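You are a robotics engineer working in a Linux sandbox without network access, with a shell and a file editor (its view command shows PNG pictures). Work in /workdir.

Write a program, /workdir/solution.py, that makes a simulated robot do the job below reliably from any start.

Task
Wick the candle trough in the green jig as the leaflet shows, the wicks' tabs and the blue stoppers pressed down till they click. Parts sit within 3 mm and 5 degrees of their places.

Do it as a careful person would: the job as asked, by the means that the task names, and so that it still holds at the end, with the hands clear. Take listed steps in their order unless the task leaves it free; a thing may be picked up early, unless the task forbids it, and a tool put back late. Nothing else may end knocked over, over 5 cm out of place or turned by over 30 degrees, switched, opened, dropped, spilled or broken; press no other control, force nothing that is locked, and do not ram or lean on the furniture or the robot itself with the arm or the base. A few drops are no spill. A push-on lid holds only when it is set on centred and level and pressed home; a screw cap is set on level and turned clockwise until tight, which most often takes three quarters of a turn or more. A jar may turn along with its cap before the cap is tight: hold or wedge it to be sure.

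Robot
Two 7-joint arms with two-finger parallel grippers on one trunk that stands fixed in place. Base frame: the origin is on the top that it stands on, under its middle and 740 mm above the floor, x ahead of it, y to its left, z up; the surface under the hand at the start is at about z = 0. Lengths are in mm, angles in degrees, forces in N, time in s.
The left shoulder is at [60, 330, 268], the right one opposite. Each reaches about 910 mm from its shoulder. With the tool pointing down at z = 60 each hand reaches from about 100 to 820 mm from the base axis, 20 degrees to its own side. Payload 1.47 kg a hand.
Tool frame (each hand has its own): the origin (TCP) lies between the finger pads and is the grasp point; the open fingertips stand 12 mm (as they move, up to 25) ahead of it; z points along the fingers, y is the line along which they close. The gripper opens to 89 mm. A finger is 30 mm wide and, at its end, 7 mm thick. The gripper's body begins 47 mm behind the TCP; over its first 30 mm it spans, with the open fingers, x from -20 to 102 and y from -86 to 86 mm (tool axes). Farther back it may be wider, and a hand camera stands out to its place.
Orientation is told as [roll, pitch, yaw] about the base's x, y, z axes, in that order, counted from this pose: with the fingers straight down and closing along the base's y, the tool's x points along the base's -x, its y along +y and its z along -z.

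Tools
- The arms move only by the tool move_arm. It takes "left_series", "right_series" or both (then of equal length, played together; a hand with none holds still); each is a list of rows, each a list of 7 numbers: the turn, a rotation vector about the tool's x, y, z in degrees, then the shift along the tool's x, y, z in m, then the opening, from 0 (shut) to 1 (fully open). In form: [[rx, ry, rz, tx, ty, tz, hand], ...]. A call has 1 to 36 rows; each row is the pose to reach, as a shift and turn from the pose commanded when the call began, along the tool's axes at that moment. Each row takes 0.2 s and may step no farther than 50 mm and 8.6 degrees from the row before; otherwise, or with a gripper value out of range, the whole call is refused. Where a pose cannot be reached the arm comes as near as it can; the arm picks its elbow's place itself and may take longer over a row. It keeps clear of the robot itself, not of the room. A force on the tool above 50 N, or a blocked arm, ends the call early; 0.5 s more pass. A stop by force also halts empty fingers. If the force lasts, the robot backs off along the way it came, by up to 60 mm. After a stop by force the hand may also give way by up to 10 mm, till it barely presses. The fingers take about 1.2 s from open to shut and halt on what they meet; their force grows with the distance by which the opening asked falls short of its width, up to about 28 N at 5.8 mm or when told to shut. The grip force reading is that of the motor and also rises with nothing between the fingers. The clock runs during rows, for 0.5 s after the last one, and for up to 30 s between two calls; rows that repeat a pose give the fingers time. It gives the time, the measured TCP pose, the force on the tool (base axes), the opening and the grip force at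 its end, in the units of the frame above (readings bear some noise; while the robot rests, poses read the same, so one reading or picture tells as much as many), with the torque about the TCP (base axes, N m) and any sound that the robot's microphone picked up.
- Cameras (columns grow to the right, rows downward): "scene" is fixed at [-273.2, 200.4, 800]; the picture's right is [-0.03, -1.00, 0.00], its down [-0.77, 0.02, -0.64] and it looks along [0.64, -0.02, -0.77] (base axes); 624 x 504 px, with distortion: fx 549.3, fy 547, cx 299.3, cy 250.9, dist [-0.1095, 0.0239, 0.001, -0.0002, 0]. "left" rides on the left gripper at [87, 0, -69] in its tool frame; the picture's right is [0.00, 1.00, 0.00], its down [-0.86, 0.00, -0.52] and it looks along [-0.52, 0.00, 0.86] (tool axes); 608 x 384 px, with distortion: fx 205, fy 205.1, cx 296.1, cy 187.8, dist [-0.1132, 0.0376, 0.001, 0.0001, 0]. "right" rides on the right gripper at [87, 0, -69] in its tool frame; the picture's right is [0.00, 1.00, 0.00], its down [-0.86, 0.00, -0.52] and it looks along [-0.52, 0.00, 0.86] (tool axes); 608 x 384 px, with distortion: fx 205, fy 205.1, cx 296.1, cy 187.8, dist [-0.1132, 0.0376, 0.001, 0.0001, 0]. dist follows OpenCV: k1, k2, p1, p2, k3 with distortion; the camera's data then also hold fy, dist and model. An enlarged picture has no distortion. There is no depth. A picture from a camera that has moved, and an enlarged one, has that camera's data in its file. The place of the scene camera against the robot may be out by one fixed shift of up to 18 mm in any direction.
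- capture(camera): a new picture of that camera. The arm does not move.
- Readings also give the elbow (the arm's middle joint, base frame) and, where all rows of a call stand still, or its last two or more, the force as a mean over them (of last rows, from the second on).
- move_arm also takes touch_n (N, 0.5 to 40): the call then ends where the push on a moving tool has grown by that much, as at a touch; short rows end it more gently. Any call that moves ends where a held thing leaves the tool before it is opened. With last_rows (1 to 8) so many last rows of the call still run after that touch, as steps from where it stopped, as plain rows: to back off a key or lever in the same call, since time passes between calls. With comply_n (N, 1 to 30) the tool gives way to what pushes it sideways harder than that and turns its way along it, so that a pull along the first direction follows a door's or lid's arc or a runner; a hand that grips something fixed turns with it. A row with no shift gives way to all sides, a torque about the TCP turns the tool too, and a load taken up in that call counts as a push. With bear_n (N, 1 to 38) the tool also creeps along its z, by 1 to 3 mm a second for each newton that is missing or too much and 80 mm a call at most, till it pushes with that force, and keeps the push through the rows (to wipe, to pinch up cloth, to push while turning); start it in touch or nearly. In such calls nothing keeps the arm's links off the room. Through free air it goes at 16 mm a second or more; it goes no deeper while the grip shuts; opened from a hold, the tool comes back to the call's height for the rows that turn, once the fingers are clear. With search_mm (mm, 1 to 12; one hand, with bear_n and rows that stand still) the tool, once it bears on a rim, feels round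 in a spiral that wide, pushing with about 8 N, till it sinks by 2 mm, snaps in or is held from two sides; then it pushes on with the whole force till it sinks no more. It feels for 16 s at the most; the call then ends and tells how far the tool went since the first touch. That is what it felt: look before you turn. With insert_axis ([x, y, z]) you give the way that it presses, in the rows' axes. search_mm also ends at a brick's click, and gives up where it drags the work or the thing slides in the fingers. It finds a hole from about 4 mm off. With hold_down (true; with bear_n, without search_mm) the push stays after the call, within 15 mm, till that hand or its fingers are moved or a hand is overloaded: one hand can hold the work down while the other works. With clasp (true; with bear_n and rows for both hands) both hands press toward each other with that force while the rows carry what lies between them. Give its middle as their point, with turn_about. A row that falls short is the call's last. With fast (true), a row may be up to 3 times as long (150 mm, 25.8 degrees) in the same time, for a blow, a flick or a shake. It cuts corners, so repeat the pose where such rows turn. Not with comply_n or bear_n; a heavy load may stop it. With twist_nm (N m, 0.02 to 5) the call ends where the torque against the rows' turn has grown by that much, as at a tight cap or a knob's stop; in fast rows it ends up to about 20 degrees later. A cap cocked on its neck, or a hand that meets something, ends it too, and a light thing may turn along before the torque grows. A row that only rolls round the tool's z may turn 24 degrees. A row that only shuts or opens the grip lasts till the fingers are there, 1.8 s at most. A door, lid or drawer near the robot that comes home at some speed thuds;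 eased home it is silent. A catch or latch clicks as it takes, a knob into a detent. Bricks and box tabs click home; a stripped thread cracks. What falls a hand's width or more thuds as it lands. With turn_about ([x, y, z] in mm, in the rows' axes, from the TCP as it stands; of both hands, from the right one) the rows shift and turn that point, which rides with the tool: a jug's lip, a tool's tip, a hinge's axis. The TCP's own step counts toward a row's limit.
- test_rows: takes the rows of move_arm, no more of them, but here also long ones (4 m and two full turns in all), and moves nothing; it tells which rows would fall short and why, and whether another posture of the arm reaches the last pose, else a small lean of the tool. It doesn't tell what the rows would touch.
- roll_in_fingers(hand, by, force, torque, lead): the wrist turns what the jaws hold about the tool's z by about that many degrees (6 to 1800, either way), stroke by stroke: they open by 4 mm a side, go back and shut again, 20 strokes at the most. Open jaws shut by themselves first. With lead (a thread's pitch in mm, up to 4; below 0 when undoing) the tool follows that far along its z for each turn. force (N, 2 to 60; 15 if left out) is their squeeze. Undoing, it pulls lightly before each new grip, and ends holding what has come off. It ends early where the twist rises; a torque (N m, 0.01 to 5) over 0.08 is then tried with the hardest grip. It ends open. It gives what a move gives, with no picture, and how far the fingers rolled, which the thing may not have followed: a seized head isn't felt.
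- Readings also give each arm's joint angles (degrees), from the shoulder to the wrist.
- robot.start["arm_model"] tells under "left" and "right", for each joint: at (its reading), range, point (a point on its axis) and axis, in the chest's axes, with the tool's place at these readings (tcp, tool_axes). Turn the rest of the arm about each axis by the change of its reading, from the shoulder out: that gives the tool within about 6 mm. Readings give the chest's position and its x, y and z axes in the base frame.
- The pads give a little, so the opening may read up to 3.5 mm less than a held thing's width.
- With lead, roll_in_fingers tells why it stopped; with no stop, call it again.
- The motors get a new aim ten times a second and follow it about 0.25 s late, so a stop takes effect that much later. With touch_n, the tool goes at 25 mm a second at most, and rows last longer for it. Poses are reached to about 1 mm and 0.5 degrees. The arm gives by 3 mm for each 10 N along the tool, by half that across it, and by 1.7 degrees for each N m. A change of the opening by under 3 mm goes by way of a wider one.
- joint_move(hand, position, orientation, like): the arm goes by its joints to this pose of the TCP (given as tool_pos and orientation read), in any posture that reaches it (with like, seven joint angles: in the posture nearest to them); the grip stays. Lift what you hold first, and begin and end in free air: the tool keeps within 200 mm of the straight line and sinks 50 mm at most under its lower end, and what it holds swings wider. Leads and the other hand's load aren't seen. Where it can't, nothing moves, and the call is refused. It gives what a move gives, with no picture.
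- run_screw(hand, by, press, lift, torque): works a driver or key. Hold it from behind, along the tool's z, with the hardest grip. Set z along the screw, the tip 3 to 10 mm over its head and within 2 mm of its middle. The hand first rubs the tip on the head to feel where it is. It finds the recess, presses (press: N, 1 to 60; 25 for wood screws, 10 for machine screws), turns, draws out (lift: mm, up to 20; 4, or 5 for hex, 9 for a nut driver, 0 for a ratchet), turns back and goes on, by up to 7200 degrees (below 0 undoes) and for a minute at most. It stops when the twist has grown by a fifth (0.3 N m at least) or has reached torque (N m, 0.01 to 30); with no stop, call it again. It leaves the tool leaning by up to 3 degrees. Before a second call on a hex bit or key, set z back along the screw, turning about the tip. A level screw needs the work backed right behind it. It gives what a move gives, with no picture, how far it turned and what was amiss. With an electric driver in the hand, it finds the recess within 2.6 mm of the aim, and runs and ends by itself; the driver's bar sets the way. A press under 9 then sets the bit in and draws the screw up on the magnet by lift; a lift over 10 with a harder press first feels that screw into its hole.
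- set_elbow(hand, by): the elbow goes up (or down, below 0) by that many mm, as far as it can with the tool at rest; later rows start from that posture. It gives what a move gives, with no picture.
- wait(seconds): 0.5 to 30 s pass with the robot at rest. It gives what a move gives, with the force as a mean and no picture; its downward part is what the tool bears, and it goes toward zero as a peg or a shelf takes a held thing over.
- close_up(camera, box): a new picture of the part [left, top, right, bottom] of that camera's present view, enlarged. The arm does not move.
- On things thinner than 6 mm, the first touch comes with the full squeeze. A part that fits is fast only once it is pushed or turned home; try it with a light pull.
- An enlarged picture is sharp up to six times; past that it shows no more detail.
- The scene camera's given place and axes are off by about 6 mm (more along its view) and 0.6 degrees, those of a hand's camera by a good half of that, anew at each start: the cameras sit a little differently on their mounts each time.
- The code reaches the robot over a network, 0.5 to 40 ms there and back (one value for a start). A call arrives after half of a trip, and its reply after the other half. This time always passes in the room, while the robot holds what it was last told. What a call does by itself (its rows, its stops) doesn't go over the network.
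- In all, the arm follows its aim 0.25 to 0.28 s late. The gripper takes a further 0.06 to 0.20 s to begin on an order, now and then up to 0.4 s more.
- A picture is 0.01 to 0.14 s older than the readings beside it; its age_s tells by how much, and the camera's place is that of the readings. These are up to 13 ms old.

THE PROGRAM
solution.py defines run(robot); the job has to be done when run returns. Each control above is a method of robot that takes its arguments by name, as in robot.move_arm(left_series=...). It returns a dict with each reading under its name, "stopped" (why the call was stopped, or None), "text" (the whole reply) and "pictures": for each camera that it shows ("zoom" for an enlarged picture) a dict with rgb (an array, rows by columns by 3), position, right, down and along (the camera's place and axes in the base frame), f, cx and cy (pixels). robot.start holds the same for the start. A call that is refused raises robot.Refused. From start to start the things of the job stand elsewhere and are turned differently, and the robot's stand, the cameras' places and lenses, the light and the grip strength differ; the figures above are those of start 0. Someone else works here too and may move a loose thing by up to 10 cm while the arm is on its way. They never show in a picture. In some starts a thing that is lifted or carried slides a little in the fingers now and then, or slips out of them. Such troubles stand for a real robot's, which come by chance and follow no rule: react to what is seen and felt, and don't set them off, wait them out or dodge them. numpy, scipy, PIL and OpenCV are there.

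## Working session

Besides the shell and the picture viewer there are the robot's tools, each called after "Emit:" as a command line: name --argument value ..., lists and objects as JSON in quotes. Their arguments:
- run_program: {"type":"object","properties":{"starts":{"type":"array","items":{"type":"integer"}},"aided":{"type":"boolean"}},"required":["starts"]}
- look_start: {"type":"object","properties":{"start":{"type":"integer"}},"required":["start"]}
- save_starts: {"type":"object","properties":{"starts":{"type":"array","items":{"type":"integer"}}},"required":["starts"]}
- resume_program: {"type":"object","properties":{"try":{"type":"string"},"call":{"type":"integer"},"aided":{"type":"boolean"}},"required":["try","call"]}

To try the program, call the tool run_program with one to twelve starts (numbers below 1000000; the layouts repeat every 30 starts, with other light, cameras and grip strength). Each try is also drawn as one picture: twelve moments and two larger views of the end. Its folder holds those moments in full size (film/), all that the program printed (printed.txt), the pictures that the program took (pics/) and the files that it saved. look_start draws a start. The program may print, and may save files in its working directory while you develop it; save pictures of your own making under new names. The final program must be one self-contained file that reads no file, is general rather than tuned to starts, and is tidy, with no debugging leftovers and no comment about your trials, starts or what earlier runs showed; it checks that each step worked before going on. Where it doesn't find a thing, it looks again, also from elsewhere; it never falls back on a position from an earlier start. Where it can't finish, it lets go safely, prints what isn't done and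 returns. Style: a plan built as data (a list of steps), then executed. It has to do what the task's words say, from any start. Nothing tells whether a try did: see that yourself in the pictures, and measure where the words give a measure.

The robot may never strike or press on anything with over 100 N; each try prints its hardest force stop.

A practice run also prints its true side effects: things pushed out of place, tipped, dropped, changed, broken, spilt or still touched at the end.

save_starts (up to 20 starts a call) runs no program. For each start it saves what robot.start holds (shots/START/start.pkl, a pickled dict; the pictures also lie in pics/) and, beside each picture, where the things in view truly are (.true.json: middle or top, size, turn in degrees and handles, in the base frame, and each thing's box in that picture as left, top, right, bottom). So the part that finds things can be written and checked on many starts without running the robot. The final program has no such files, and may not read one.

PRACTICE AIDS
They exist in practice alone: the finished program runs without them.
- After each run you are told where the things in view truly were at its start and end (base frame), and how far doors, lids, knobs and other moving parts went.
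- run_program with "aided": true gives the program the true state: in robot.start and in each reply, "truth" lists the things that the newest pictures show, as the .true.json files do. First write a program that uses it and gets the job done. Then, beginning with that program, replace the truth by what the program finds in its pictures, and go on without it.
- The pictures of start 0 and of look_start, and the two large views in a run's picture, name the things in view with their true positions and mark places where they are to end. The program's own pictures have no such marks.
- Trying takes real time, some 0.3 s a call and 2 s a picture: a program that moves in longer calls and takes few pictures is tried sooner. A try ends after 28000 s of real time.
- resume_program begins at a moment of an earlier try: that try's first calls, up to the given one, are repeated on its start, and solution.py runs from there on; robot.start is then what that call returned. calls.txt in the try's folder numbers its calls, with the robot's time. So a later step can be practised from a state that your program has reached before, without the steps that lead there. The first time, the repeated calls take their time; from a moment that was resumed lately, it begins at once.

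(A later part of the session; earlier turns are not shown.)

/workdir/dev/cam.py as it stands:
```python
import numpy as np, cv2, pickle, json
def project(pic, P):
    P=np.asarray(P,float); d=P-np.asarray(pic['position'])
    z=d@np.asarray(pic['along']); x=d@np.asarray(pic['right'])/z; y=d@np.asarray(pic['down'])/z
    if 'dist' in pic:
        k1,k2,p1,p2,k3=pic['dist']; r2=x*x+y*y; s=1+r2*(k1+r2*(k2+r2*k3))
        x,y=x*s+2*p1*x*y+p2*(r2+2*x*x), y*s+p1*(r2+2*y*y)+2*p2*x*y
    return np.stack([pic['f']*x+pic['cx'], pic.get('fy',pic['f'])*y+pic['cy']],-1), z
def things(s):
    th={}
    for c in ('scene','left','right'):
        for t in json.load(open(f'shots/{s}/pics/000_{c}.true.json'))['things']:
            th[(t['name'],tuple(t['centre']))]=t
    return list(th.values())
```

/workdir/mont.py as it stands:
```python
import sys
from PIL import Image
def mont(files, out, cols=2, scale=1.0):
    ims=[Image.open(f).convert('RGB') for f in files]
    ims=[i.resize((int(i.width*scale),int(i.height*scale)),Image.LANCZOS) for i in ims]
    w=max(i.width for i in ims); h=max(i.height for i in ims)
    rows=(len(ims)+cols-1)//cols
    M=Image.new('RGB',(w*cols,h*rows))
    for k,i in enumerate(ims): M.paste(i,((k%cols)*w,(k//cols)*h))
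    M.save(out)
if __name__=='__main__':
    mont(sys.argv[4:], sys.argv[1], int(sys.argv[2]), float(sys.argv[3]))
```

```bash
cd /workdir; d=$(ls -d runs/* | tail -1); echo $d; grep -v ^snap $d/printed.txt | cut -c1-200;  python3 mont.py v/a.png 3 1 $d/j{0,1,3,4,6}_{0,1,2}.png;  python3 mont.py v/b.png 3 1 $d/{t9,t10,b11,b12,s13,s14,w15}_{0,1}.png
```

```text
runs/005_start5
 (1.2s) t 2.4 [367.1, 188.2, 197.4] [0.0, 0.3, -39.9] F [-1.2, 0.7, -0.1] w 88.5 0.0 q [77.8, -35.6, -47.5, 143.6, -28.2, 65.4, -170.9]   []
 (0.9s) t 4.7 [254.8, 283.7, 169.6] [0.1, -0.3, -40.3] F [0.0, 0.4, 0.6] w 88.5 0.0 q [64.4, -78.9, -42.5, 166.0, -41.7, 89.1, -165.3]   []
 (1.0s) t 7.2 [354.7, 216.6, 192.6] [-0.4, 0.2, 5.2] F [-0.3, 1.0, -1.1] w 88.5 0.1 q [75.9, -44.0, -48.6, 147.6, -33.6, 68.7, -124.5]   []
 (0.9s) t 9.7 [346.9, 230.5, 192.0] [0.1, -0.2, 50.0] F [0.4, 0.9, -0.1] w 88.5 0.1 q [63.9, -40.8, -40.2, 150.2, -27.7, 66.1, -86.5]   []
 (0.8s) t 11.8 [267.1, 134.2, 170.5] [0.1, -0.2, 50.0] F [-0.1, -0.2, 0.1] w 88.5 0.1 q [72.9, -38.0, -28.2, 156.4, -19.9, 59.9, -69.7]   []
 (1.0s) t 14.2 [333.7, 234.4, 191.7] [0.0, 0.2, 94.8] F [0.6, 0.5, 0.3] w 88.5 0.1 q [53.4, -40.3, -31.2, 153.0, -21.6, 64.4, -46.9]   []
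 (0.9s) t 16.7 [302.6, 241.4, 197.3] [0.0, 0.1, 140.3] F [-0.5, -0.2, -0.1] w 88.5 0.0 q [40.3, -45.1, -18.2, 157.5, -13.9, 66.6, -6.9]   []
 (0.7s) t 18.4 [284.5, 257.6, 181.4] [0.1, 14.8, 139.9] F [-0.7, 0.3, 0.2] w 88.5 0.0 q [33.1, -68.9, -22.4, 173.2, -18.7, 60.7, -10.8]   []
 (1.1s) t 20.8 [315.5, 213.0, 191.9] [0.0, 0.0, -174.9] F [-0.4, 0.2, 0.8] w 88.5 0.0 q [31.0, -36.8, -5.9, 155.2, -4.0, 61.5, 33.3]   []
 (1.4s) t 24.4 [400.1, 300.0, 229.7] [0.1, 0.0, 89.8] F [-0.2, -0.2, -0.2] w 88.5 0.0 q [48.2, -32.1, -37.4, 140.0, -20.3, 68.0, -67.0]   []
 (0.3s) t 25.1 [399.9, 299.8, 230.8] [0.1, 0.0, 90.0] F [1.2, 0.3, 0.3] w 88.5 0.1 q [48.1, -32.2, -37.3, 139.9, -20.3, 68.1, -66.8]   []
 (1.0s) t 27.6 [608.8, 396.3, 168.0] [-0.2, -0.2, 75.0] F [0.5, 0.2, 1.5] w 88.5 0.0 q [37.5, 28.0, -52.3, 102.1, 24.8, 62.0, -128.5]   []
 (0.6s) t 28.8 [607.6, 397.1, 230.2] [-0.2, -0.2, 75.0] F [-0.4, 0.9, -0.4] w 88.5 0.1 q [39.6, 24.6, -56.1, 96.4, 21.4, 70.3, -126.3]   []
 (0.9s) t 31.1 [614.3, 391.9, 166.2] [0.1, 0.2, 30.1] F [-0.4, -0.2, 0.1] w 88.5 0.1 q [31.6, 26.6, -44.8, 100.6, 21.0, 61.7, -170.3]   []
 (0.6s) t 32.4 [614.3, 391.5, 230.2] [0.0, 0.1, 30.1] F [-0.1, 0.1, -0.2] w 88.5 0.0 q [31.5, 22.5, -45.4, 94.6, 16.9, 70.1, -167.5]   []
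 (1.1s) t 35.1 [361.1, 454.0, 166.6] [-0.1, -0.1, 43.7] F [0.6, -0.7, 0.1] w 88.5 0.1 q [24.1, -33.4, -44.4, 149.7, -26.8, 58.3, -136.7]   []
 (0.5s) t 36.4 [360.9, 453.6, 230.2] [-0.2, -0.2, 43.7] F [-0.2, 0.5, 0.5] w 88.5 0.1 q [23.5, -38.0, -38.8, 142.5, -24.1, 70.3, -136.7]   []
 (1.8s) t 40.2 [358.8, 442.5, 171.5] [-0.3, 0.4, -40.5] F [0.3, 0.0, 0.3] w 88.5 0.1 q [86.9, -115.6, -51.7, 141.6, -76.1, 133.6, -175.4]   ['left hand out of reach, approached as far as the arm can: 
 (0.7s) t 42.0 [358.9, 442.5, 230.5] [-0.3, 0.4, -40.5] F [-0.5, -0.3, -0.9] w 88.5 0.0 q [86.8, -102.1, -47.2, 135.0, -65.5, 128.5, -174.7]   []
 (1.0s) t 44.2 [230.7, 286.1, 192.5] [0.1, 0.0, -30.9] F [-0.1, -0.9, 0.0] w 88.5 0.0 q [86.0, -99.6, -41.2, 162.6, -44.7, 112.5, -137.2]   ["left hand out of reach, approached as far as the arm can: 
 (0.6s) t 45.2 [231.2, 286.1, 231.6] [0.1, -0.1, -30.9] F [-0.4, 0.4, 0.0] w 88.5 0.0 q [89.5, -94.9, -35.5, 156.5, -39.3, 113.8, -136.1]   []
 (0.5s) t 46.1 [212.9, 264.5, 219.5] [0.1, 0.1, -38.1] F [-0.4, -0.8, -0.4] w 88.5 0.0 q [92.7, -95.0, -35.1, 159.9, -37.9, 111.4, -137.7]   ["left hand out of reach, approached as far as the arm can:
 (0.4s) t 47.0 [212.9, 264.6, 230.0] [0.0, 0.0, -38.0] F [0.1, 0.2, 0.3] w 88.5 0.1 q [93.3, -93.7, -33.7, 158.2, -36.5, 111.7, -137.6]   []
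 (1.4s) t 49.9 [238.9, -16.8, 187.5] [0.0, 0.0, -34.1] F [-0.7, 0.1, -0.3] w 88.5 0.1 q [142.4, -42.9, -69.2, 134.0, -42.5, 70.4, -117.2]   []
 (0.4s) t 51.0 [237.8, -16.2, 230.1] [0.0, -0.1, -34.1] F [-0.2, -0.3, 0.3] w 88.5 0.1 q [140.6, -43.1, -63.4, 129.9, -39.0, 76.4, -118.4]   []
 (0.9s) t 53.3 [233.4, -20.5, 185.8] [-0.2, 0.2, -80.0] F [0.4, -0.7, 0.0] w 88.5 0.0 q [148.9, -52.2, -70.8, 132.7, -49.7, 77.2, -156.5]   []
x 0.3 t 54.1 [233.4, -20.5, 185.8] [-0.2, 0.3, -79.9] F [-1.0, -0.2, -0.5] w 88.5 0.1 q [148.9, -52.2, -70.8, 132.7, -49.7, 77.2, -156.5]   []
x 0.3 t 54.8 [233.4, -20.5, 185.8] [-0.2, 0.3, -79.9] F [-0.1, -0.8, 0.2] w 88.5 0.0 q [148.9, -52.2, -70.8, 132.7, -49.7, 77.2, -156.5]   []
x 0.3 t 55.5 [233.1, -19.6, 185.9] [-0.2, 0.2, -79.9] F [0.5, 0.5, -0.1] w 88.5 0.1 q [148.7, -52.3, -70.6, 132.9, -49.7, 77.2, -156.5]   []
x 0.3 t 56.2 [233.2, -19.6, 185.9] [-0.2, 0.3, -79.9] F [-0.1, 0.2, 0.7] w 88.5 0.1 q [148.7, -52.3, -70.6, 132.9, -49.7, 77.2, -156.5]   []
x -0.3 t 57.0 [233.2, -19.6, 185.9] [-0.2, 0.3, -79.9] F [1.8, 0.1, 0.7] w 88.5 0.2 q [148.7, -52.3, -70.6, 132.9, -49.7, 77.2, -156.5]   []
x -0.3 t 57.7 [233.2, -19.6, 185.9] [-0.2, 0.3, -79.9] F [-0.7, -0.3, 0.2] w 88.5 0.1 q [148.7, -52.3, -70.6, 132.9, -49.7, 77.2, -156.5]   []
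x -0.3 t 58.4 [233.5, -20.6, 185.7] [-0.2, 0.3, -79.9] F [0.1, -0.7, 0.1] w 88.5 0.1 q [148.9, -52.2, -70.8, 132.7, -49.7, 77.2, -156.5]   []
x -0.3 t 59.1 [233.4, -20.6, 185.8] [-0.2, 0.3, -79.9] F [-0.3, 0.0, 0.6] w 88.5 0.1 q [148.9, -52.2, -70.8, 132.7, -49.7, 77.2, -156.5]   []
x 1.0 t 59.8 [232.9, -19.6, 185.8] [-0.2, 0.2, -79.9] F [0.6, -0.6, 0.4] w 88.5 0.1 q [148.7, -52.3, -70.6, 132.9, -49.7, 77.2, -156.5]   []
x 1.0 t 60.5 [232.5, -18.8, 185.8] [-0.2, 0.2, -79.9] F [0.0, -0.9, -0.2] w 88.5 0.1 q [148.5, -52.4, -70.4, 133.1, -49.7, 77.2, -156.4]   []
x -1.0 t 61.2 [232.9, -19.6, 185.8] [-0.2, 0.3, -79.9] F [0.9, -0.2, 0.3] w 88.5 0.1 q [148.7, -52.2, -70.6, 132.9, -49.7, 77.2, -156.5]   []
x -1.0 t 62.0 [233.4, -20.4, 185.7] [-0.2, 0.3, -79.9] F [0.3, -0.1, 0.0] w 88.5 0.1 q [148.9, -52.2, -70.8, 132.7, -49.7, 77.1, -156.5]   []
y 0.3 t 62.7 [233.3, -20.4, 185.8] [-0.2, 0.3, -79.9] F [-1.0, 0.2, 0.3] w 88.5 0.2 q [148.9, -52.2, -70.8, 132.7, -49.7, 77.1, -156.5]   []
y 0.3 t 63.4 [234.3, -20.1, 185.6] [-0.2, 0.3, -79.9] F [0.9, 0.3, -0.1] w 88.5 0.0 q [148.8, -52.2, -70.8, 132.7, -49.7, 77.2, -156.6]   []
y 0.3 t 64.1 [234.2, -20.1, 185.6] [-0.2, 0.3, -79.9] F [0.1, 0.8, 0.2] w 88.5 0.1 q [148.8, -52.2, -70.8, 132.7, -49.7, 77.2, -156.6]   []
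y 0.3 t 64.8 [234.2, -20.1, 185.6] [-0.2, 0.3, -79.9] F [-0.2, -0.6, -0.1] w 88.5 0.0 q [148.8, -52.2, -70.8, 132.7, -49.7, 77.2, -156.6]   []
y -0.3 t 65.5 [234.0, -20.2, 186.7] [-0.2, 0.2, -80.0] F [0.8, 0.3, -0.2] w 88.5 0.0 q [148.7, -52.2, -70.7, 132.6, -49.6, 77.3, -156.7]   []
y -0.3 t 66.2 [234.0, -20.2, 186.6] [-0.2, 0.3, -79.9] F [0.0, -0.4, 0.2] w 88.5 0.0 q [148.8, -52.2, -70.7, 132.6, -49.6, 77.3, -156.7]   []
y -0.3 t 67.0 [234.0, -20.2, 186.6] [-0.2, 0.3, -79.9] F [0.3, -0.3, -0.1] w 88.5 0.0 q [148.8, -52.2, -70.7, 132.6, -49.6, 77.3, -156.7]   []
y -0.3 t 67.7 [233.0, -20.5, 186.9] [-0.2, 0.3, -79.9] F [0.0, 0.6, 0.1] w 88.5 0.0 q [148.8, -52.1, -70.7, 132.7, -49.6, 77.2, -156.5]   []
y 1.0 t 68.4 [234.1, -20.1, 186.7] [-0.2, 0.3, -79.9] F [-0.3, 0.4, 0.1] w 88.5 0.2 q [148.7, -52.2, -70.7, 132.7, -49.6, 77.2, -156.7]   []
y 1.0 t 69.1 [235.8, -20.8, 186.5] [-0.2, 0.3, -79.9] F [0.2, 0.1, 0.2] w 88.5 0.1 q [148.9, -52.1, -70.9, 132.4, -49.7, 77.2, -156.8]   []
y -1.0 t 69.8 [234.1, -20.2, 186.4] [-0.1, 0.3, -80.0] F [0.3, 0.4, -0.3] w 88.5 0.0 q [148.7, -52.1, -70.7, 132.7, -49.6, 77.2, -156.7]   []
y -1.0 t 70.5 [233.3, -20.6, 186.5] [-0.2, 0.3, -79.9] F [0.8, 0.1, -0.1] w 88.5 0.1 q [148.8, -52.1, -70.7, 132.7, -49.6, 77.2, -156.6]   []
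```

View /workdir/v/a.png

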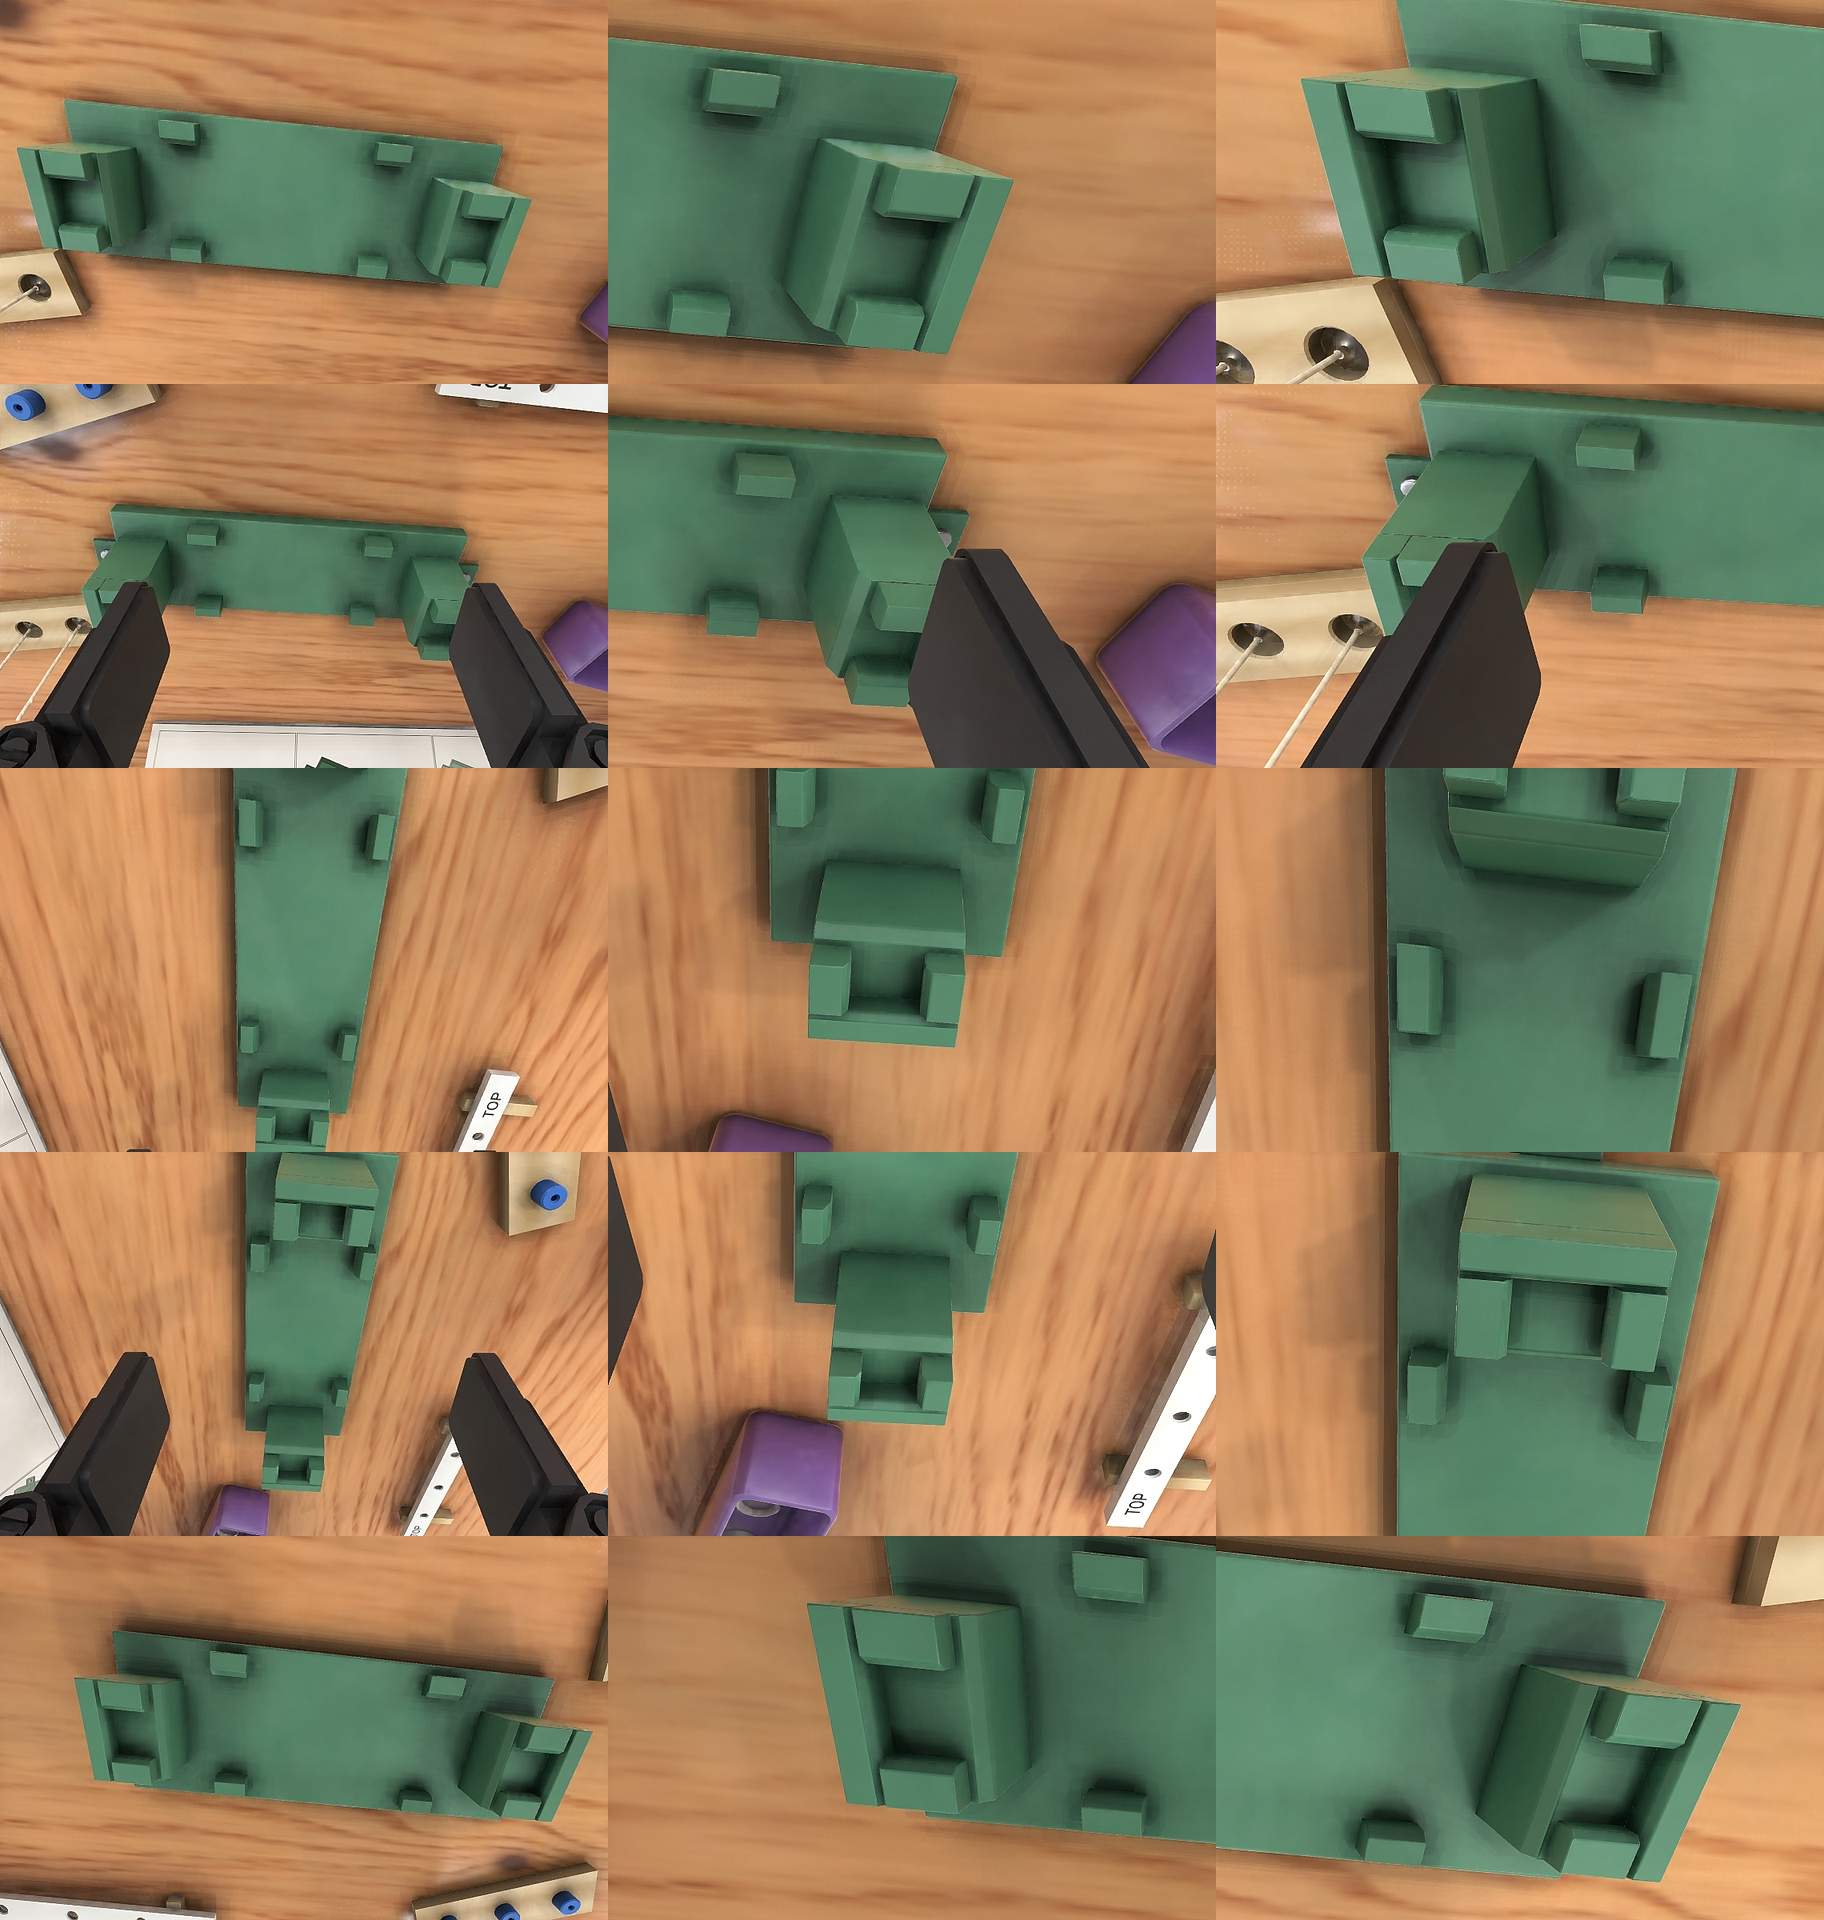

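View /workdir/v/b.png

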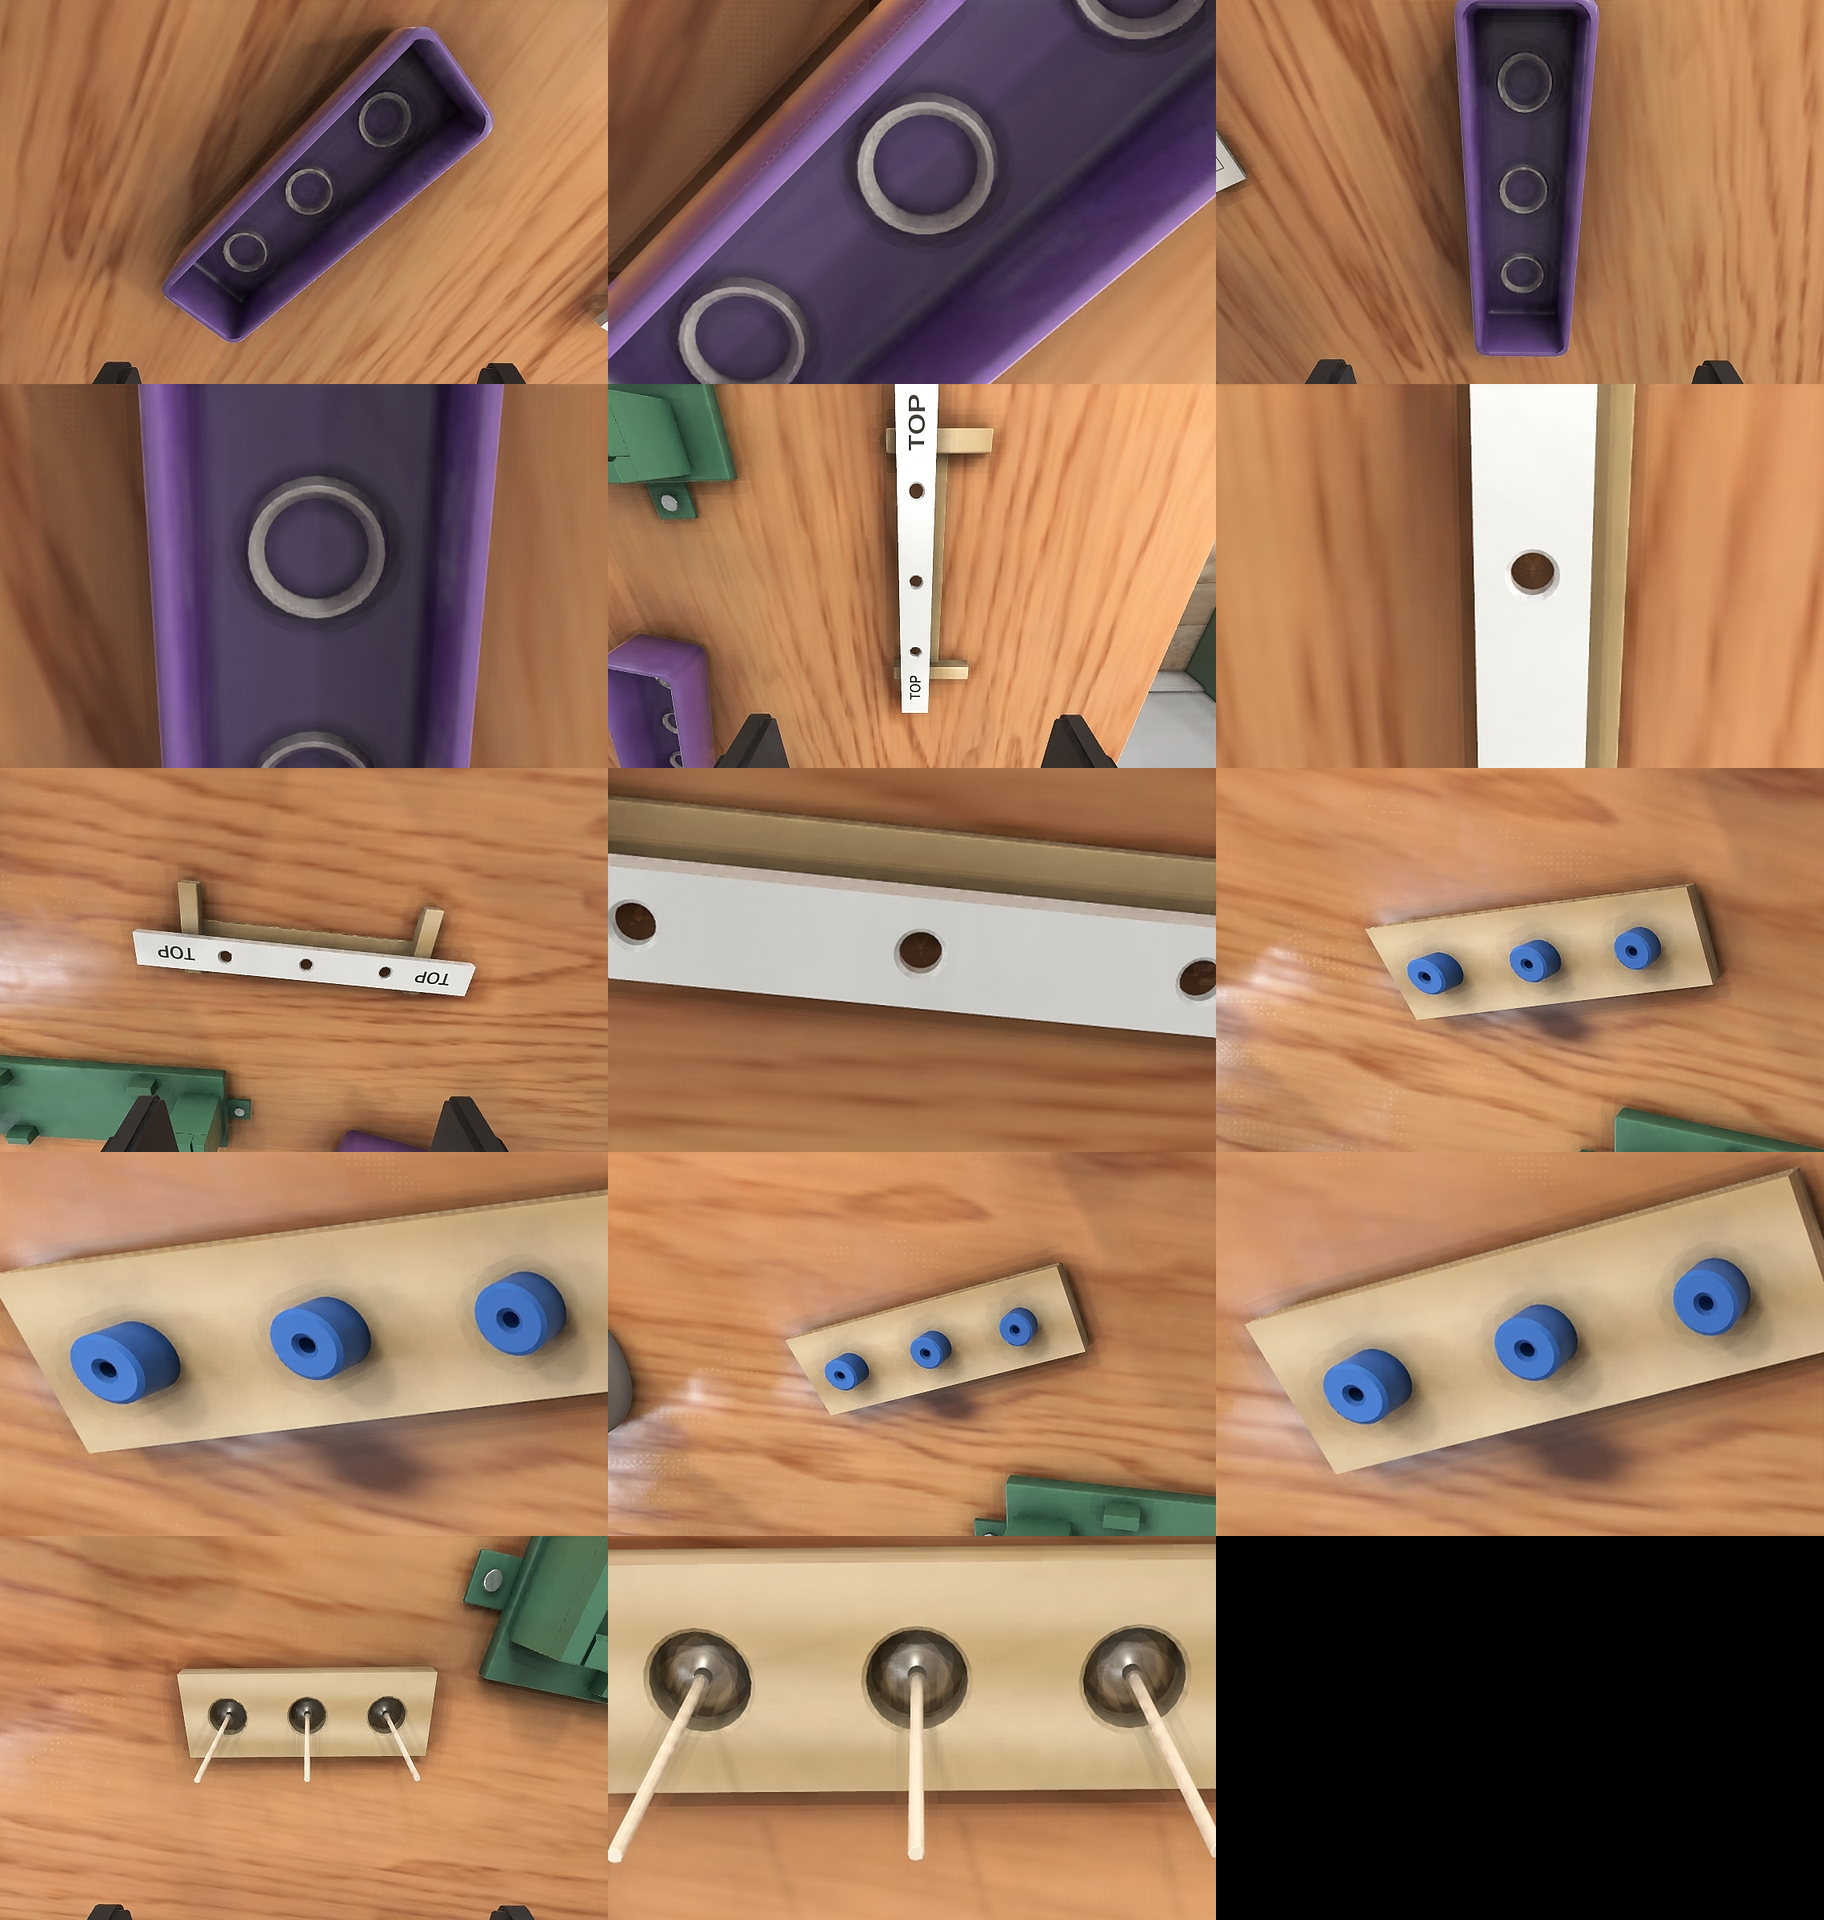

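```bash
cd /workdir; cat > dev/woodcal.py <<'EOF'
import sys; sys.path.insert(0,'dev')
from cam import *
import glob
from scipy.spatial.transform import Rotation as Rot
def corrected(pic, d):
    A=np.array([pic['right'],pic['down'],pic['along']],float).T
    U,_,Vt=np.linalg.svd(A); A=U@Vt
    q=dict(pic); q['position']=np.asarray(pic['position'])+A@d[:3]
    B=A@Rot.from_rotvec(np.radians(d[3:6])).as_matrix()
    q['right'],q['down'],q['along']=B.T
    return q
def woodmask(rgb):
    f=np.log(cv2.GaussianBlur(rgb.astype('f4'),(0,0),1.5)+5)
    a=f[...,0]-f[...,1]; b=f[...,1]-f[...,2]
    m=(a>0.22)&(b>0.25)
    return cv2.erode(m.astype('u1'),np.ones((9,9),'u1'),borderValue=0)
def calib(pics, d=None, verbose=True, res=0.7, free_z=False):
    d=np.zeros(7) if d is None else d.copy()
    C=np.array([p['position'][:2] for p in pics]); lo=C.min(0)-150; hi=C.max(0)+150
    X,Y=np.meshgrid(np.arange(lo[0],hi[0],res),np.arange(lo[1],hi[1],res))
    G=[(np.log(p['rgb'].astype('f4').mean(2)+5),woodmask(p['rgb'])) for p in pics]
    for sig in (4,4,3,2,2,1.2,1.2,0.8,0.8,0.8):
        L=[]
        for p,(g,m) in zip(pics,G):
            q=corrected(p,d); P=np.stack([X,Y,0*X+d[6]],-1)
            uv,z=project(q,P); uv[z<20]=-9
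            I=cv2.remap(g,uv[...,0].astype('f4'),uv[...,1].astype('f4'),cv2.INTER_LINEAR)
            M=cv2.remap(m,uv[...,0].astype('f4'),uv[...,1].astype('f4'),cv2.INTER_NEAREST).astype('f4')
            ray=P-q['position']; M*= (np.hypot(ray[...,0],ray[...,1])<1.2*-ray[...,2])
            bl=lambda s:cv2.GaussianBlur(I*M,(0,0),s/res)/(cv2.GaussianBlur(M,(0,0),s/res)+1e-6)
            H=bl(sig)-bl(sig*2.5); ok=cv2.GaussianBlur(M,(0,0),sig*2/res)>0.97
            gy,gx=np.gradient(H,res); st=3
            H,gx,gy,ok,ray=[a[::st,::st] for a in (H,gx,gy,ok,ray)]
            g3=np.stack([gx,gy,-(gx*ray[...,0]+gy*ray[...,1])/ray[...,2]],-1)
            A=np.array([q['right'],q['down'],q['along']]).T
            J=np.concatenate([-g3@A, -np.cross(ray,g3)@A*np.pi/180, g3[...,2:]],-1)
            L.append((H,J,ok))
        AA=np.zeros((7,7)); bb=np.zeros(7); cs=[]
        for i in range(len(L)):
            for j in range(i):
                ok=L[i][2]&L[j][2]
                if ok.sum()<300: continue
                r=(L[i][0]-L[j][0])[ok]; J=(L[i][1]-L[j][1])[ok]
                s=np.median(abs(r))*2; w=1/(1+(r/s)**2)/s**2
                AA+=(J*w[:,None]).T@J; bb+=(J*w[:,None]).T@r; cs.append(np.corrcoef(L[i][0][ok],L[j][0][ok])[0,1])
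        n=7 if free_z else 6
        d[:n]-=np.linalg.solve(AA[:n,:n],bb[:n])
        if verbose: print(sig,np.round(d,3),len(cs),np.round(np.median(cs),3))
    return d
if __name__=='__main__':
    D=sys.argv[1]
    pics=[pickle.load(open(f,'rb')) for f in sorted(glob.glob(D+'/j*_0.pkl'))]
    d=calib(pics)
    calib(pics,d,free_z=True)
    pics=[pickle.load(open(f,'rb')) for f in sorted(glob.glob(D+'/j*_f.pkl'))]
    calib(pics)
    np.save(D+'/cal.npy',d)
EOF
time python3 dev/woodcal.py runs/005_start5
```

```text
4 [-0.661  0.026  0.553 -0.29  -0.008 -0.119  0.   ] 36 0.779
4 [-0.837 -0.384  0.259 -0.452  0.008 -0.202  0.   ] 36 0.951
3 [-0.791 -0.459  0.089 -0.488  0.002 -0.239  0.   ] 36 0.968
2 [-0.747 -0.416  0.081 -0.485 -0.002 -0.258  0.   ] 36 0.972
2 [-0.724 -0.393  0.074 -0.483 -0.005 -0.267  0.   ] 36 0.972
1.2 [-0.71  -0.372  0.083 -0.48  -0.005 -0.273  0.   ] 36 0.961
1.2 [-0.702 -0.36   0.087 -0.478 -0.006 -0.276  0.   ] 36 0.962
0.8 [-0.694 -0.349  0.092 -0.477 -0.007 -0.277  0.   ] 36 0.936
0.8 [-0.689 -0.342  0.095 -0.476 -0.007 -0.277  0.   ] 36 0.937
0.8 [-0.686 -0.338  0.096 -0.475 -0.008 -0.278  0.   ] 36 0.937
4 [-0.813 -0.191 -0.687 -0.531  0.009 -0.268  0.814] 36 0.96
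4 [-0.856 -0.145 -0.999 -0.555  0.015 -0.263  1.135] 36 0.961
3 [-0.779 -0.057 -1.074 -0.541  0.004 -0.269  1.195] 36 0.971
2 [-0.717  0.028 -0.983 -0.516 -0.003 -0.276  1.142] 36 0.973
2 [-0.689  0.076 -0.938 -0.502 -0.006 -0.281  1.121] 36 0.973
1.2 [-0.67   0.111 -0.907 -0.494 -0.008 -0.283  1.104] 36 0.964
1.2 [-0.661  0.129 -0.89  -0.489 -0.008 -0.285  1.096] 36 0.964
0.8 [-0.65   0.138 -0.859 -0.485 -0.01  -0.285  1.07 ] 36 0.939
0.8 [-0.644  0.142 -0.844 -0.483 -0.011 -0.285  1.057] 36 0.939
0.8 [-0.64   0.145 -0.836 -0.482 -0.011 -0.285  1.051] 36 0.939
4 [-0.153  0.357  0.95  -0.248 -0.037 -0.09   0.   ] 36 0.786
4 [-0.138 -0.016  0.659 -0.438 -0.041 -0.199  0.   ] 36 0.939
3 [-0.146 -0.134  0.284 -0.498 -0.031 -0.258  0.   ] 36 0.971
2 [-0.19  -0.145  0.142 -0.513 -0.019 -0.285  0.   ] 36 0.973
2 [-0.219 -0.158  0.059 -0.522 -0.01  -0.3    0.   ] 36 0.974
1.2 [-0.231 -0.17   0.016 -0.527 -0.007 -0.306  0.   ] 36 0.96
1.2 [-0.238 -0.177 -0.012 -0.53  -0.005 -0.31   0.   ] 36 0.96
0.8 [-0.241 -0.179 -0.026 -0.531 -0.005 -0.312  0.   ] 36 0.931
0.8 [-0.243 -0.181 -0.037 -0.532 -0.004 -0.314  0.   ] 36 0.93
0.8 [-0.245 -0.182 -0.045 -0.533 -0.003 -0.315  0.   ] 36 0.93
real	0m34.067s
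user	0m33.234s
sys	0m2.106s
```

```bash
cd /workdir; cat > dev/perview.py <<'EOF'
import sys; sys.path.insert(0,'dev')
from woodcal import *
D=sys.argv[1]
d=np.load(D+'/cal.npy')
names=sorted(glob.glob(D+'/j*_[f0].pkl'))
pics=[pickle.load(open(f,'rb')) for f in names]
res=0.7; sig=1.2
X,Y=np.meshgrid(np.arange(100,560,res),np.arange(0,450,res))
E=np.zeros((len(pics),4))
for it in range(5):
    L=[]
    for p,e in zip(pics,E):
        g=np.log(p['rgb'].astype('f4').mean(2)+5); m=woodmask(p['rgb'])
        x,y=X-335,Y-215
        q=corrected(p,d); P=np.stack([X+e[0]-e[2]*y+e[3]*x,Y+e[1]+e[2]*x+e[3]*y,0*X],-1)
        uv,z=project(q,P); uv[z<20]=-9
        I=cv2.remap(g,uv[...,0].astype('f4'),uv[...,1].astype('f4'),cv2.INTER_LINEAR)
        M=cv2.remap(m,uv[...,0].astype('f4'),uv[...,1].astype('f4'),cv2.INTER_NEAREST).astype('f4')
        ray=P-q['position']; M*= (np.hypot(ray[...,0],ray[...,1])<1.2*-ray[...,2])
        bl=lambda s:cv2.GaussianBlur(I*M,(0,0),s/res)/(cv2.GaussianBlur(M,(0,0),s/res)+1e-6)
        H=bl(sig)-bl(sig*2.5); ok=cv2.GaussianBlur(M,(0,0),sig*2/res)>0.97
        gy,gx=np.gradient(H,res)
        J=np.stack([gx,gy,-gx*y+gy*x,gx*x+gy*y],-1)
        L.append((H[::3,::3],J[::3,::3],ok[::3,::3]))
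    n=len(L); AA=np.eye(4*n)*0; bb=np.zeros(4*n)
    for i in range(n):
        for j in range(i):
            ok=L[i][2]&L[j][2]
            if ok.sum()<300: continue
            r=(L[i][0]-L[j][0])[ok]; Jm=(L[i][1][ok]+L[j][1][ok])/2; J=np.hstack([Jm,-Jm])
            s=np.median(abs(r))*2; w=1/(1+(r/s)**2)/s**2
            ix=np.r_[4*i:4*i+4,4*j:4*j+4]
            AA[np.ix_(ix,ix)]+=(J*w[:,None]).T@J; bb[ix]+=(J*w[:,None]).T@r
    E-=(np.linalg.pinv(AA,1e-12)@bb).reshape(n,4)
for nme,e,p in zip(names,E,pics): print(nme[-8:],np.round(e[:2],2),'rot deg %.3f scale*250 %.2f'%(np.degrees(e[2]),e[3]*250),p['position'],p['age_s'],p['f'],p['cx'],p['cy'])
EOF
time python3 dev/perview.py runs/005_start5
```

```text
j0_0.pkl [-0.22 -0.07] rot deg 0.005 scale*250 0.07 [299.7 243.8 267.4] 0.038 374.3 304.2 346.5
j0_f.pkl [-0.72 -0.08] rot deg 0.016 scale*250 -0.24 [299.7 243.8 267.4] 0.035 205.0 296.1 187.8
j1_0.pkl [0.04 0.17] rot deg -0.004 scale*250 0.09 [187.3 340.  238.9] 0.044 378.2 306.4 129.0
j1_f.pkl [-0.67  0.25] rot deg 0.002 scale*250 -0.29 [187.2 340.  238.9] 0.028 205.0 296.1 187.8
j2_0.pkl [0.22 0.23] rot deg 0.008 scale*250 0.18 [267.6 209.5 262.4] 0.04 374.8 304.2 311.0
j2_f.pkl [-0.18 -0.19] rot deg -0.003 scale*250 0.01 [267.6 209.5 262.4] 0.034 205.0 296.1 187.8
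j3_0.pkl [0.11 0.37] rot deg 0.004 scale*250 0.29 [290.5 163.9 261.2] 0.036 374.8 308.2 312.9
j3_f.pkl [ 0.13 -0.29] rot deg -0.049 scale*250 0.07 [290.5 163.9 261.2] 0.053 205.0 296.1 187.8
j4_0.pkl [0.15 0.25] rot deg -0.005 scale*250 0.22 [210.6  67.9 239.8] 0.03 378.3 306.2 131.0
j4_f.pkl [ 0.2  -0.58] rot deg -0.048 scale*250 -0.01 [210.6  67.8 239.8] 0.047 205.0 296.1 187.8
j5_0.pkl [0.03 0.12] rot deg -0.001 scale*250 0.08 [340.3 148.3 261.7] 0.026 374.8 304.2 311.0
j5_f.pkl [ 0.45 -0.2 ] rot deg -0.041 scale*250 -0.34 [340.3 148.4 261.7] 0.043 205.0 296.1 187.8
j6_0.pkl [-0.18  0.07] rot deg 0.017 scale*250 0.04 [368.4 186.1 267.1] 0.045 374.5 306.2 350.5
j6_f.pkl [0.42 0.19] rot deg 0.024 scale*250 -0.20 [368.4 186.1 267.1] 0.029 205.0 296.1 187.8
j7_0.pkl [-0.04 -0.14] rot deg 0.011 scale*250 -0.08 [334.5 215.1 270.5] 0.024 374.7 306.2 314.9
j7_f.pkl [ 0.57 -0.11] rot deg 0.020 scale*250 -0.26 [334.5 215.1 270.5] 0.027 205.0 296.1 187.8
j8_0.pkl [-0.38 -0.21] rot deg 0.020 scale*250 0.29 [400.9 220.7 261.4] 0.026 374.8 304.2 312.9
j8_f.pkl [0.07 0.23] rot deg 0.026 scale*250 0.08 [400.9 220.7 261.4] 0.033 205.0 296.1 187.8
real	0m11.695s
user	0m10.083s
sys	0m2.433s
```

```bash
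cd /workdir; cat > dev/conv.py <<'EOF'
import sys; sys.path.insert(0,'dev')
from cam import *
import glob
D='runs/005_start5/'
def shift(a,b):
    # offset of content of a relative to b, in units of normalised coords; b is the finer picture
    H,W=b['rgb'].shape[:2]; u,v=np.meshgrid(np.arange(W),np.arange(H))
    P=np.asarray(a['position'])+(np.outer((u.ravel()-b['cx'])/b['f'],a['right'])+np.outer((v.ravel()-b['cy'])/b.get('fy',b['f']),a['down'])+a['along'])*100
    uv,_=project(a,P); uv=uv.reshape(H,W,2).astype('f4')
    A=cv2.remap(a['rgb'].astype('f4').mean(2),uv[...,0],uv[...,1],cv2.INTER_CUBIC,borderValue=0); m=((uv[...,0]>3)&(uv[...,0]<W-4)&(uv[...,1]>3)&(uv[...,1]<H-4)).astype('u1')
    B=b['rgb'].astype('f4').mean(2); s=b['f']/a['f']
    A=cv2.GaussianBlur(A,(0,0),s); B=cv2.GaussianBlur(B,(0,0),s*1.2); m=cv2.erode(m,np.ones((25,25),'u1'))
    w=np.eye(2,3,dtype='f4'); cc,w=cv2.findTransformECC(B,A,w,cv2.MOTION_AFFINE,(3,100,1e-6),m,1)
    c=np.array([W/2,H/2]); t=w[:,:2]@c+w[:,2]-c
    return np.round(t/s,3),np.round(w[:,:2].ravel(),4),round(cc,4),round(s,2)
for k in ['j0','j3','j6','t9','b12','s13','w15']:
    f,z0,z1=[pickle.load(open(D+k+'_%s.pkl'%n,'rb')) for n in 'f01']
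    print(k,'f-0',shift(f,z0),'\n   f-1',shift(f,z1),'\n   0-1',shift(z0,z1))
EOF
python3 dev/conv.py
```

```text
j0 f-0 (array([-0.254, -0.26 ]), array([ 1.0008e+00, -7.0000e-04, -2.0000e-04,  1.0006e+00], dtype=float32), 0.995, 1.83) 
   f-1 (array([-0.319, -0.377]), array([ 1.0043, -0.0015,  0.0021,  1.0021], dtype=float32), 0.9858, 3.59) 
   0-1 (array([-0.094, -0.289]), array([ 1.0006e+00, -1.9000e-03,  6.0000e-04,  1.0033e+00], dtype=float32), 0.9919, 1.97)
j3 f-0 (array([-0.291, -0.285]), array([ 9.997e-01, -1.000e-04,  7.000e-04,  9.996e-01], dtype=float32), 0.988, 1.83) 
   f-1 (array([-0.329, -0.35 ]), array([ 1.001 , -0.0037, -0.0076,  1.0054], dtype=float32), 0.9907, 3.9) 
   0-1 (array([-0.179, -0.108]), array([1.0006e+00, 9.0000e-04, 1.3000e-03, 9.9620e-01], dtype=float32), 0.9967, 2.13)
j6 f-0 (array([-0.26 , -0.337]), array([1.0010e+00, 1.0000e-04, 6.0000e-04, 1.0008e+00], dtype=float32), 0.9942, 1.83) 
   f-1 (array([-0.345, -0.439]), array([1.0011e+00, 3.0000e-04, 9.0000e-04, 1.0031e+00], dtype=float32), 0.9924, 3.58) 
   0-1 (array([-0.251, -0.235]), array([ 1.0012e+00, -3.0000e-04,  3.0000e-04,  1.0009e+00], dtype=float32), 0.9973, 1.96)
t9 f-0 (array([-0.364, -0.208]), array([ 1.0004e+00, -2.0000e-04,  1.0000e-04,  1.0007e+00], dtype=float32), 0.996, 2.03) 
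   f-1 (array([-0.588, -0.371]), array([1.0042, 0.0065, 0.0041, 1.0027], dtype=float32), 0.9769, 5.85) 
   0-1 (array([-0.18 , -0.251]), array([ 1.004 ,  0.0032, -0.0016,  0.9963], dtype=float32), 0.9766, 2.89)
b12 f-0 (array([-0.352, -0.272]), array([ 1.0006e+00,  5.0000e-04, -1.0000e-04,  1.0015e+00], dtype=float32), 0.995, 1.65) 
   f-1 (array([-0.596, -0.422]), array([ 1.0034, -0.0361, -0.0016,  1.0056], dtype=float32), 0.9914, 5.86) 
   0-1 (array([-0.318, -0.352]), array([ 1.0028e+00, -1.9200e-02, -6.0000e-04,  1.0017e+00], dtype=float32), 0.9923, 3.56)
s13 f-0 (array([-0.429, -0.469]), array([0.9986, 0.0044, 0.0012, 1.0033], dtype=float32), 0.9844, 2.71) 
   f-1 (array([-0.666, -0.503]), array([0.997 , 0.0129, 0.0013, 1.0046], dtype=float32), 0.9782, 5.3) 
   0-1 (array([-0.302,  0.048]), array([ 9.9970e-01,  3.8000e-03, -1.0000e-04,  1.0018e+00], dtype=float32), 0.9847, 1.95)
w15 f-0 (array([-0.4  , -0.398]), array([ 1.0013e+00, -6.0000e-04,  1.0000e-04,  1.0011e+00], dtype=float32), 0.9901, 2.13) 
   f-1 (array([-0.533, -0.28 ]), array([ 1.0036e+00,  3.2000e-03, -7.0000e-04,  1.0102e+00], dtype=float32), 0.9717, 5.85) 
   0-1 (array([-0.309, -0.008]), array([ 1.0007, -0.0012, -0.0013,  1.0019], dtype=float32), 0.981, 2.74)
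```

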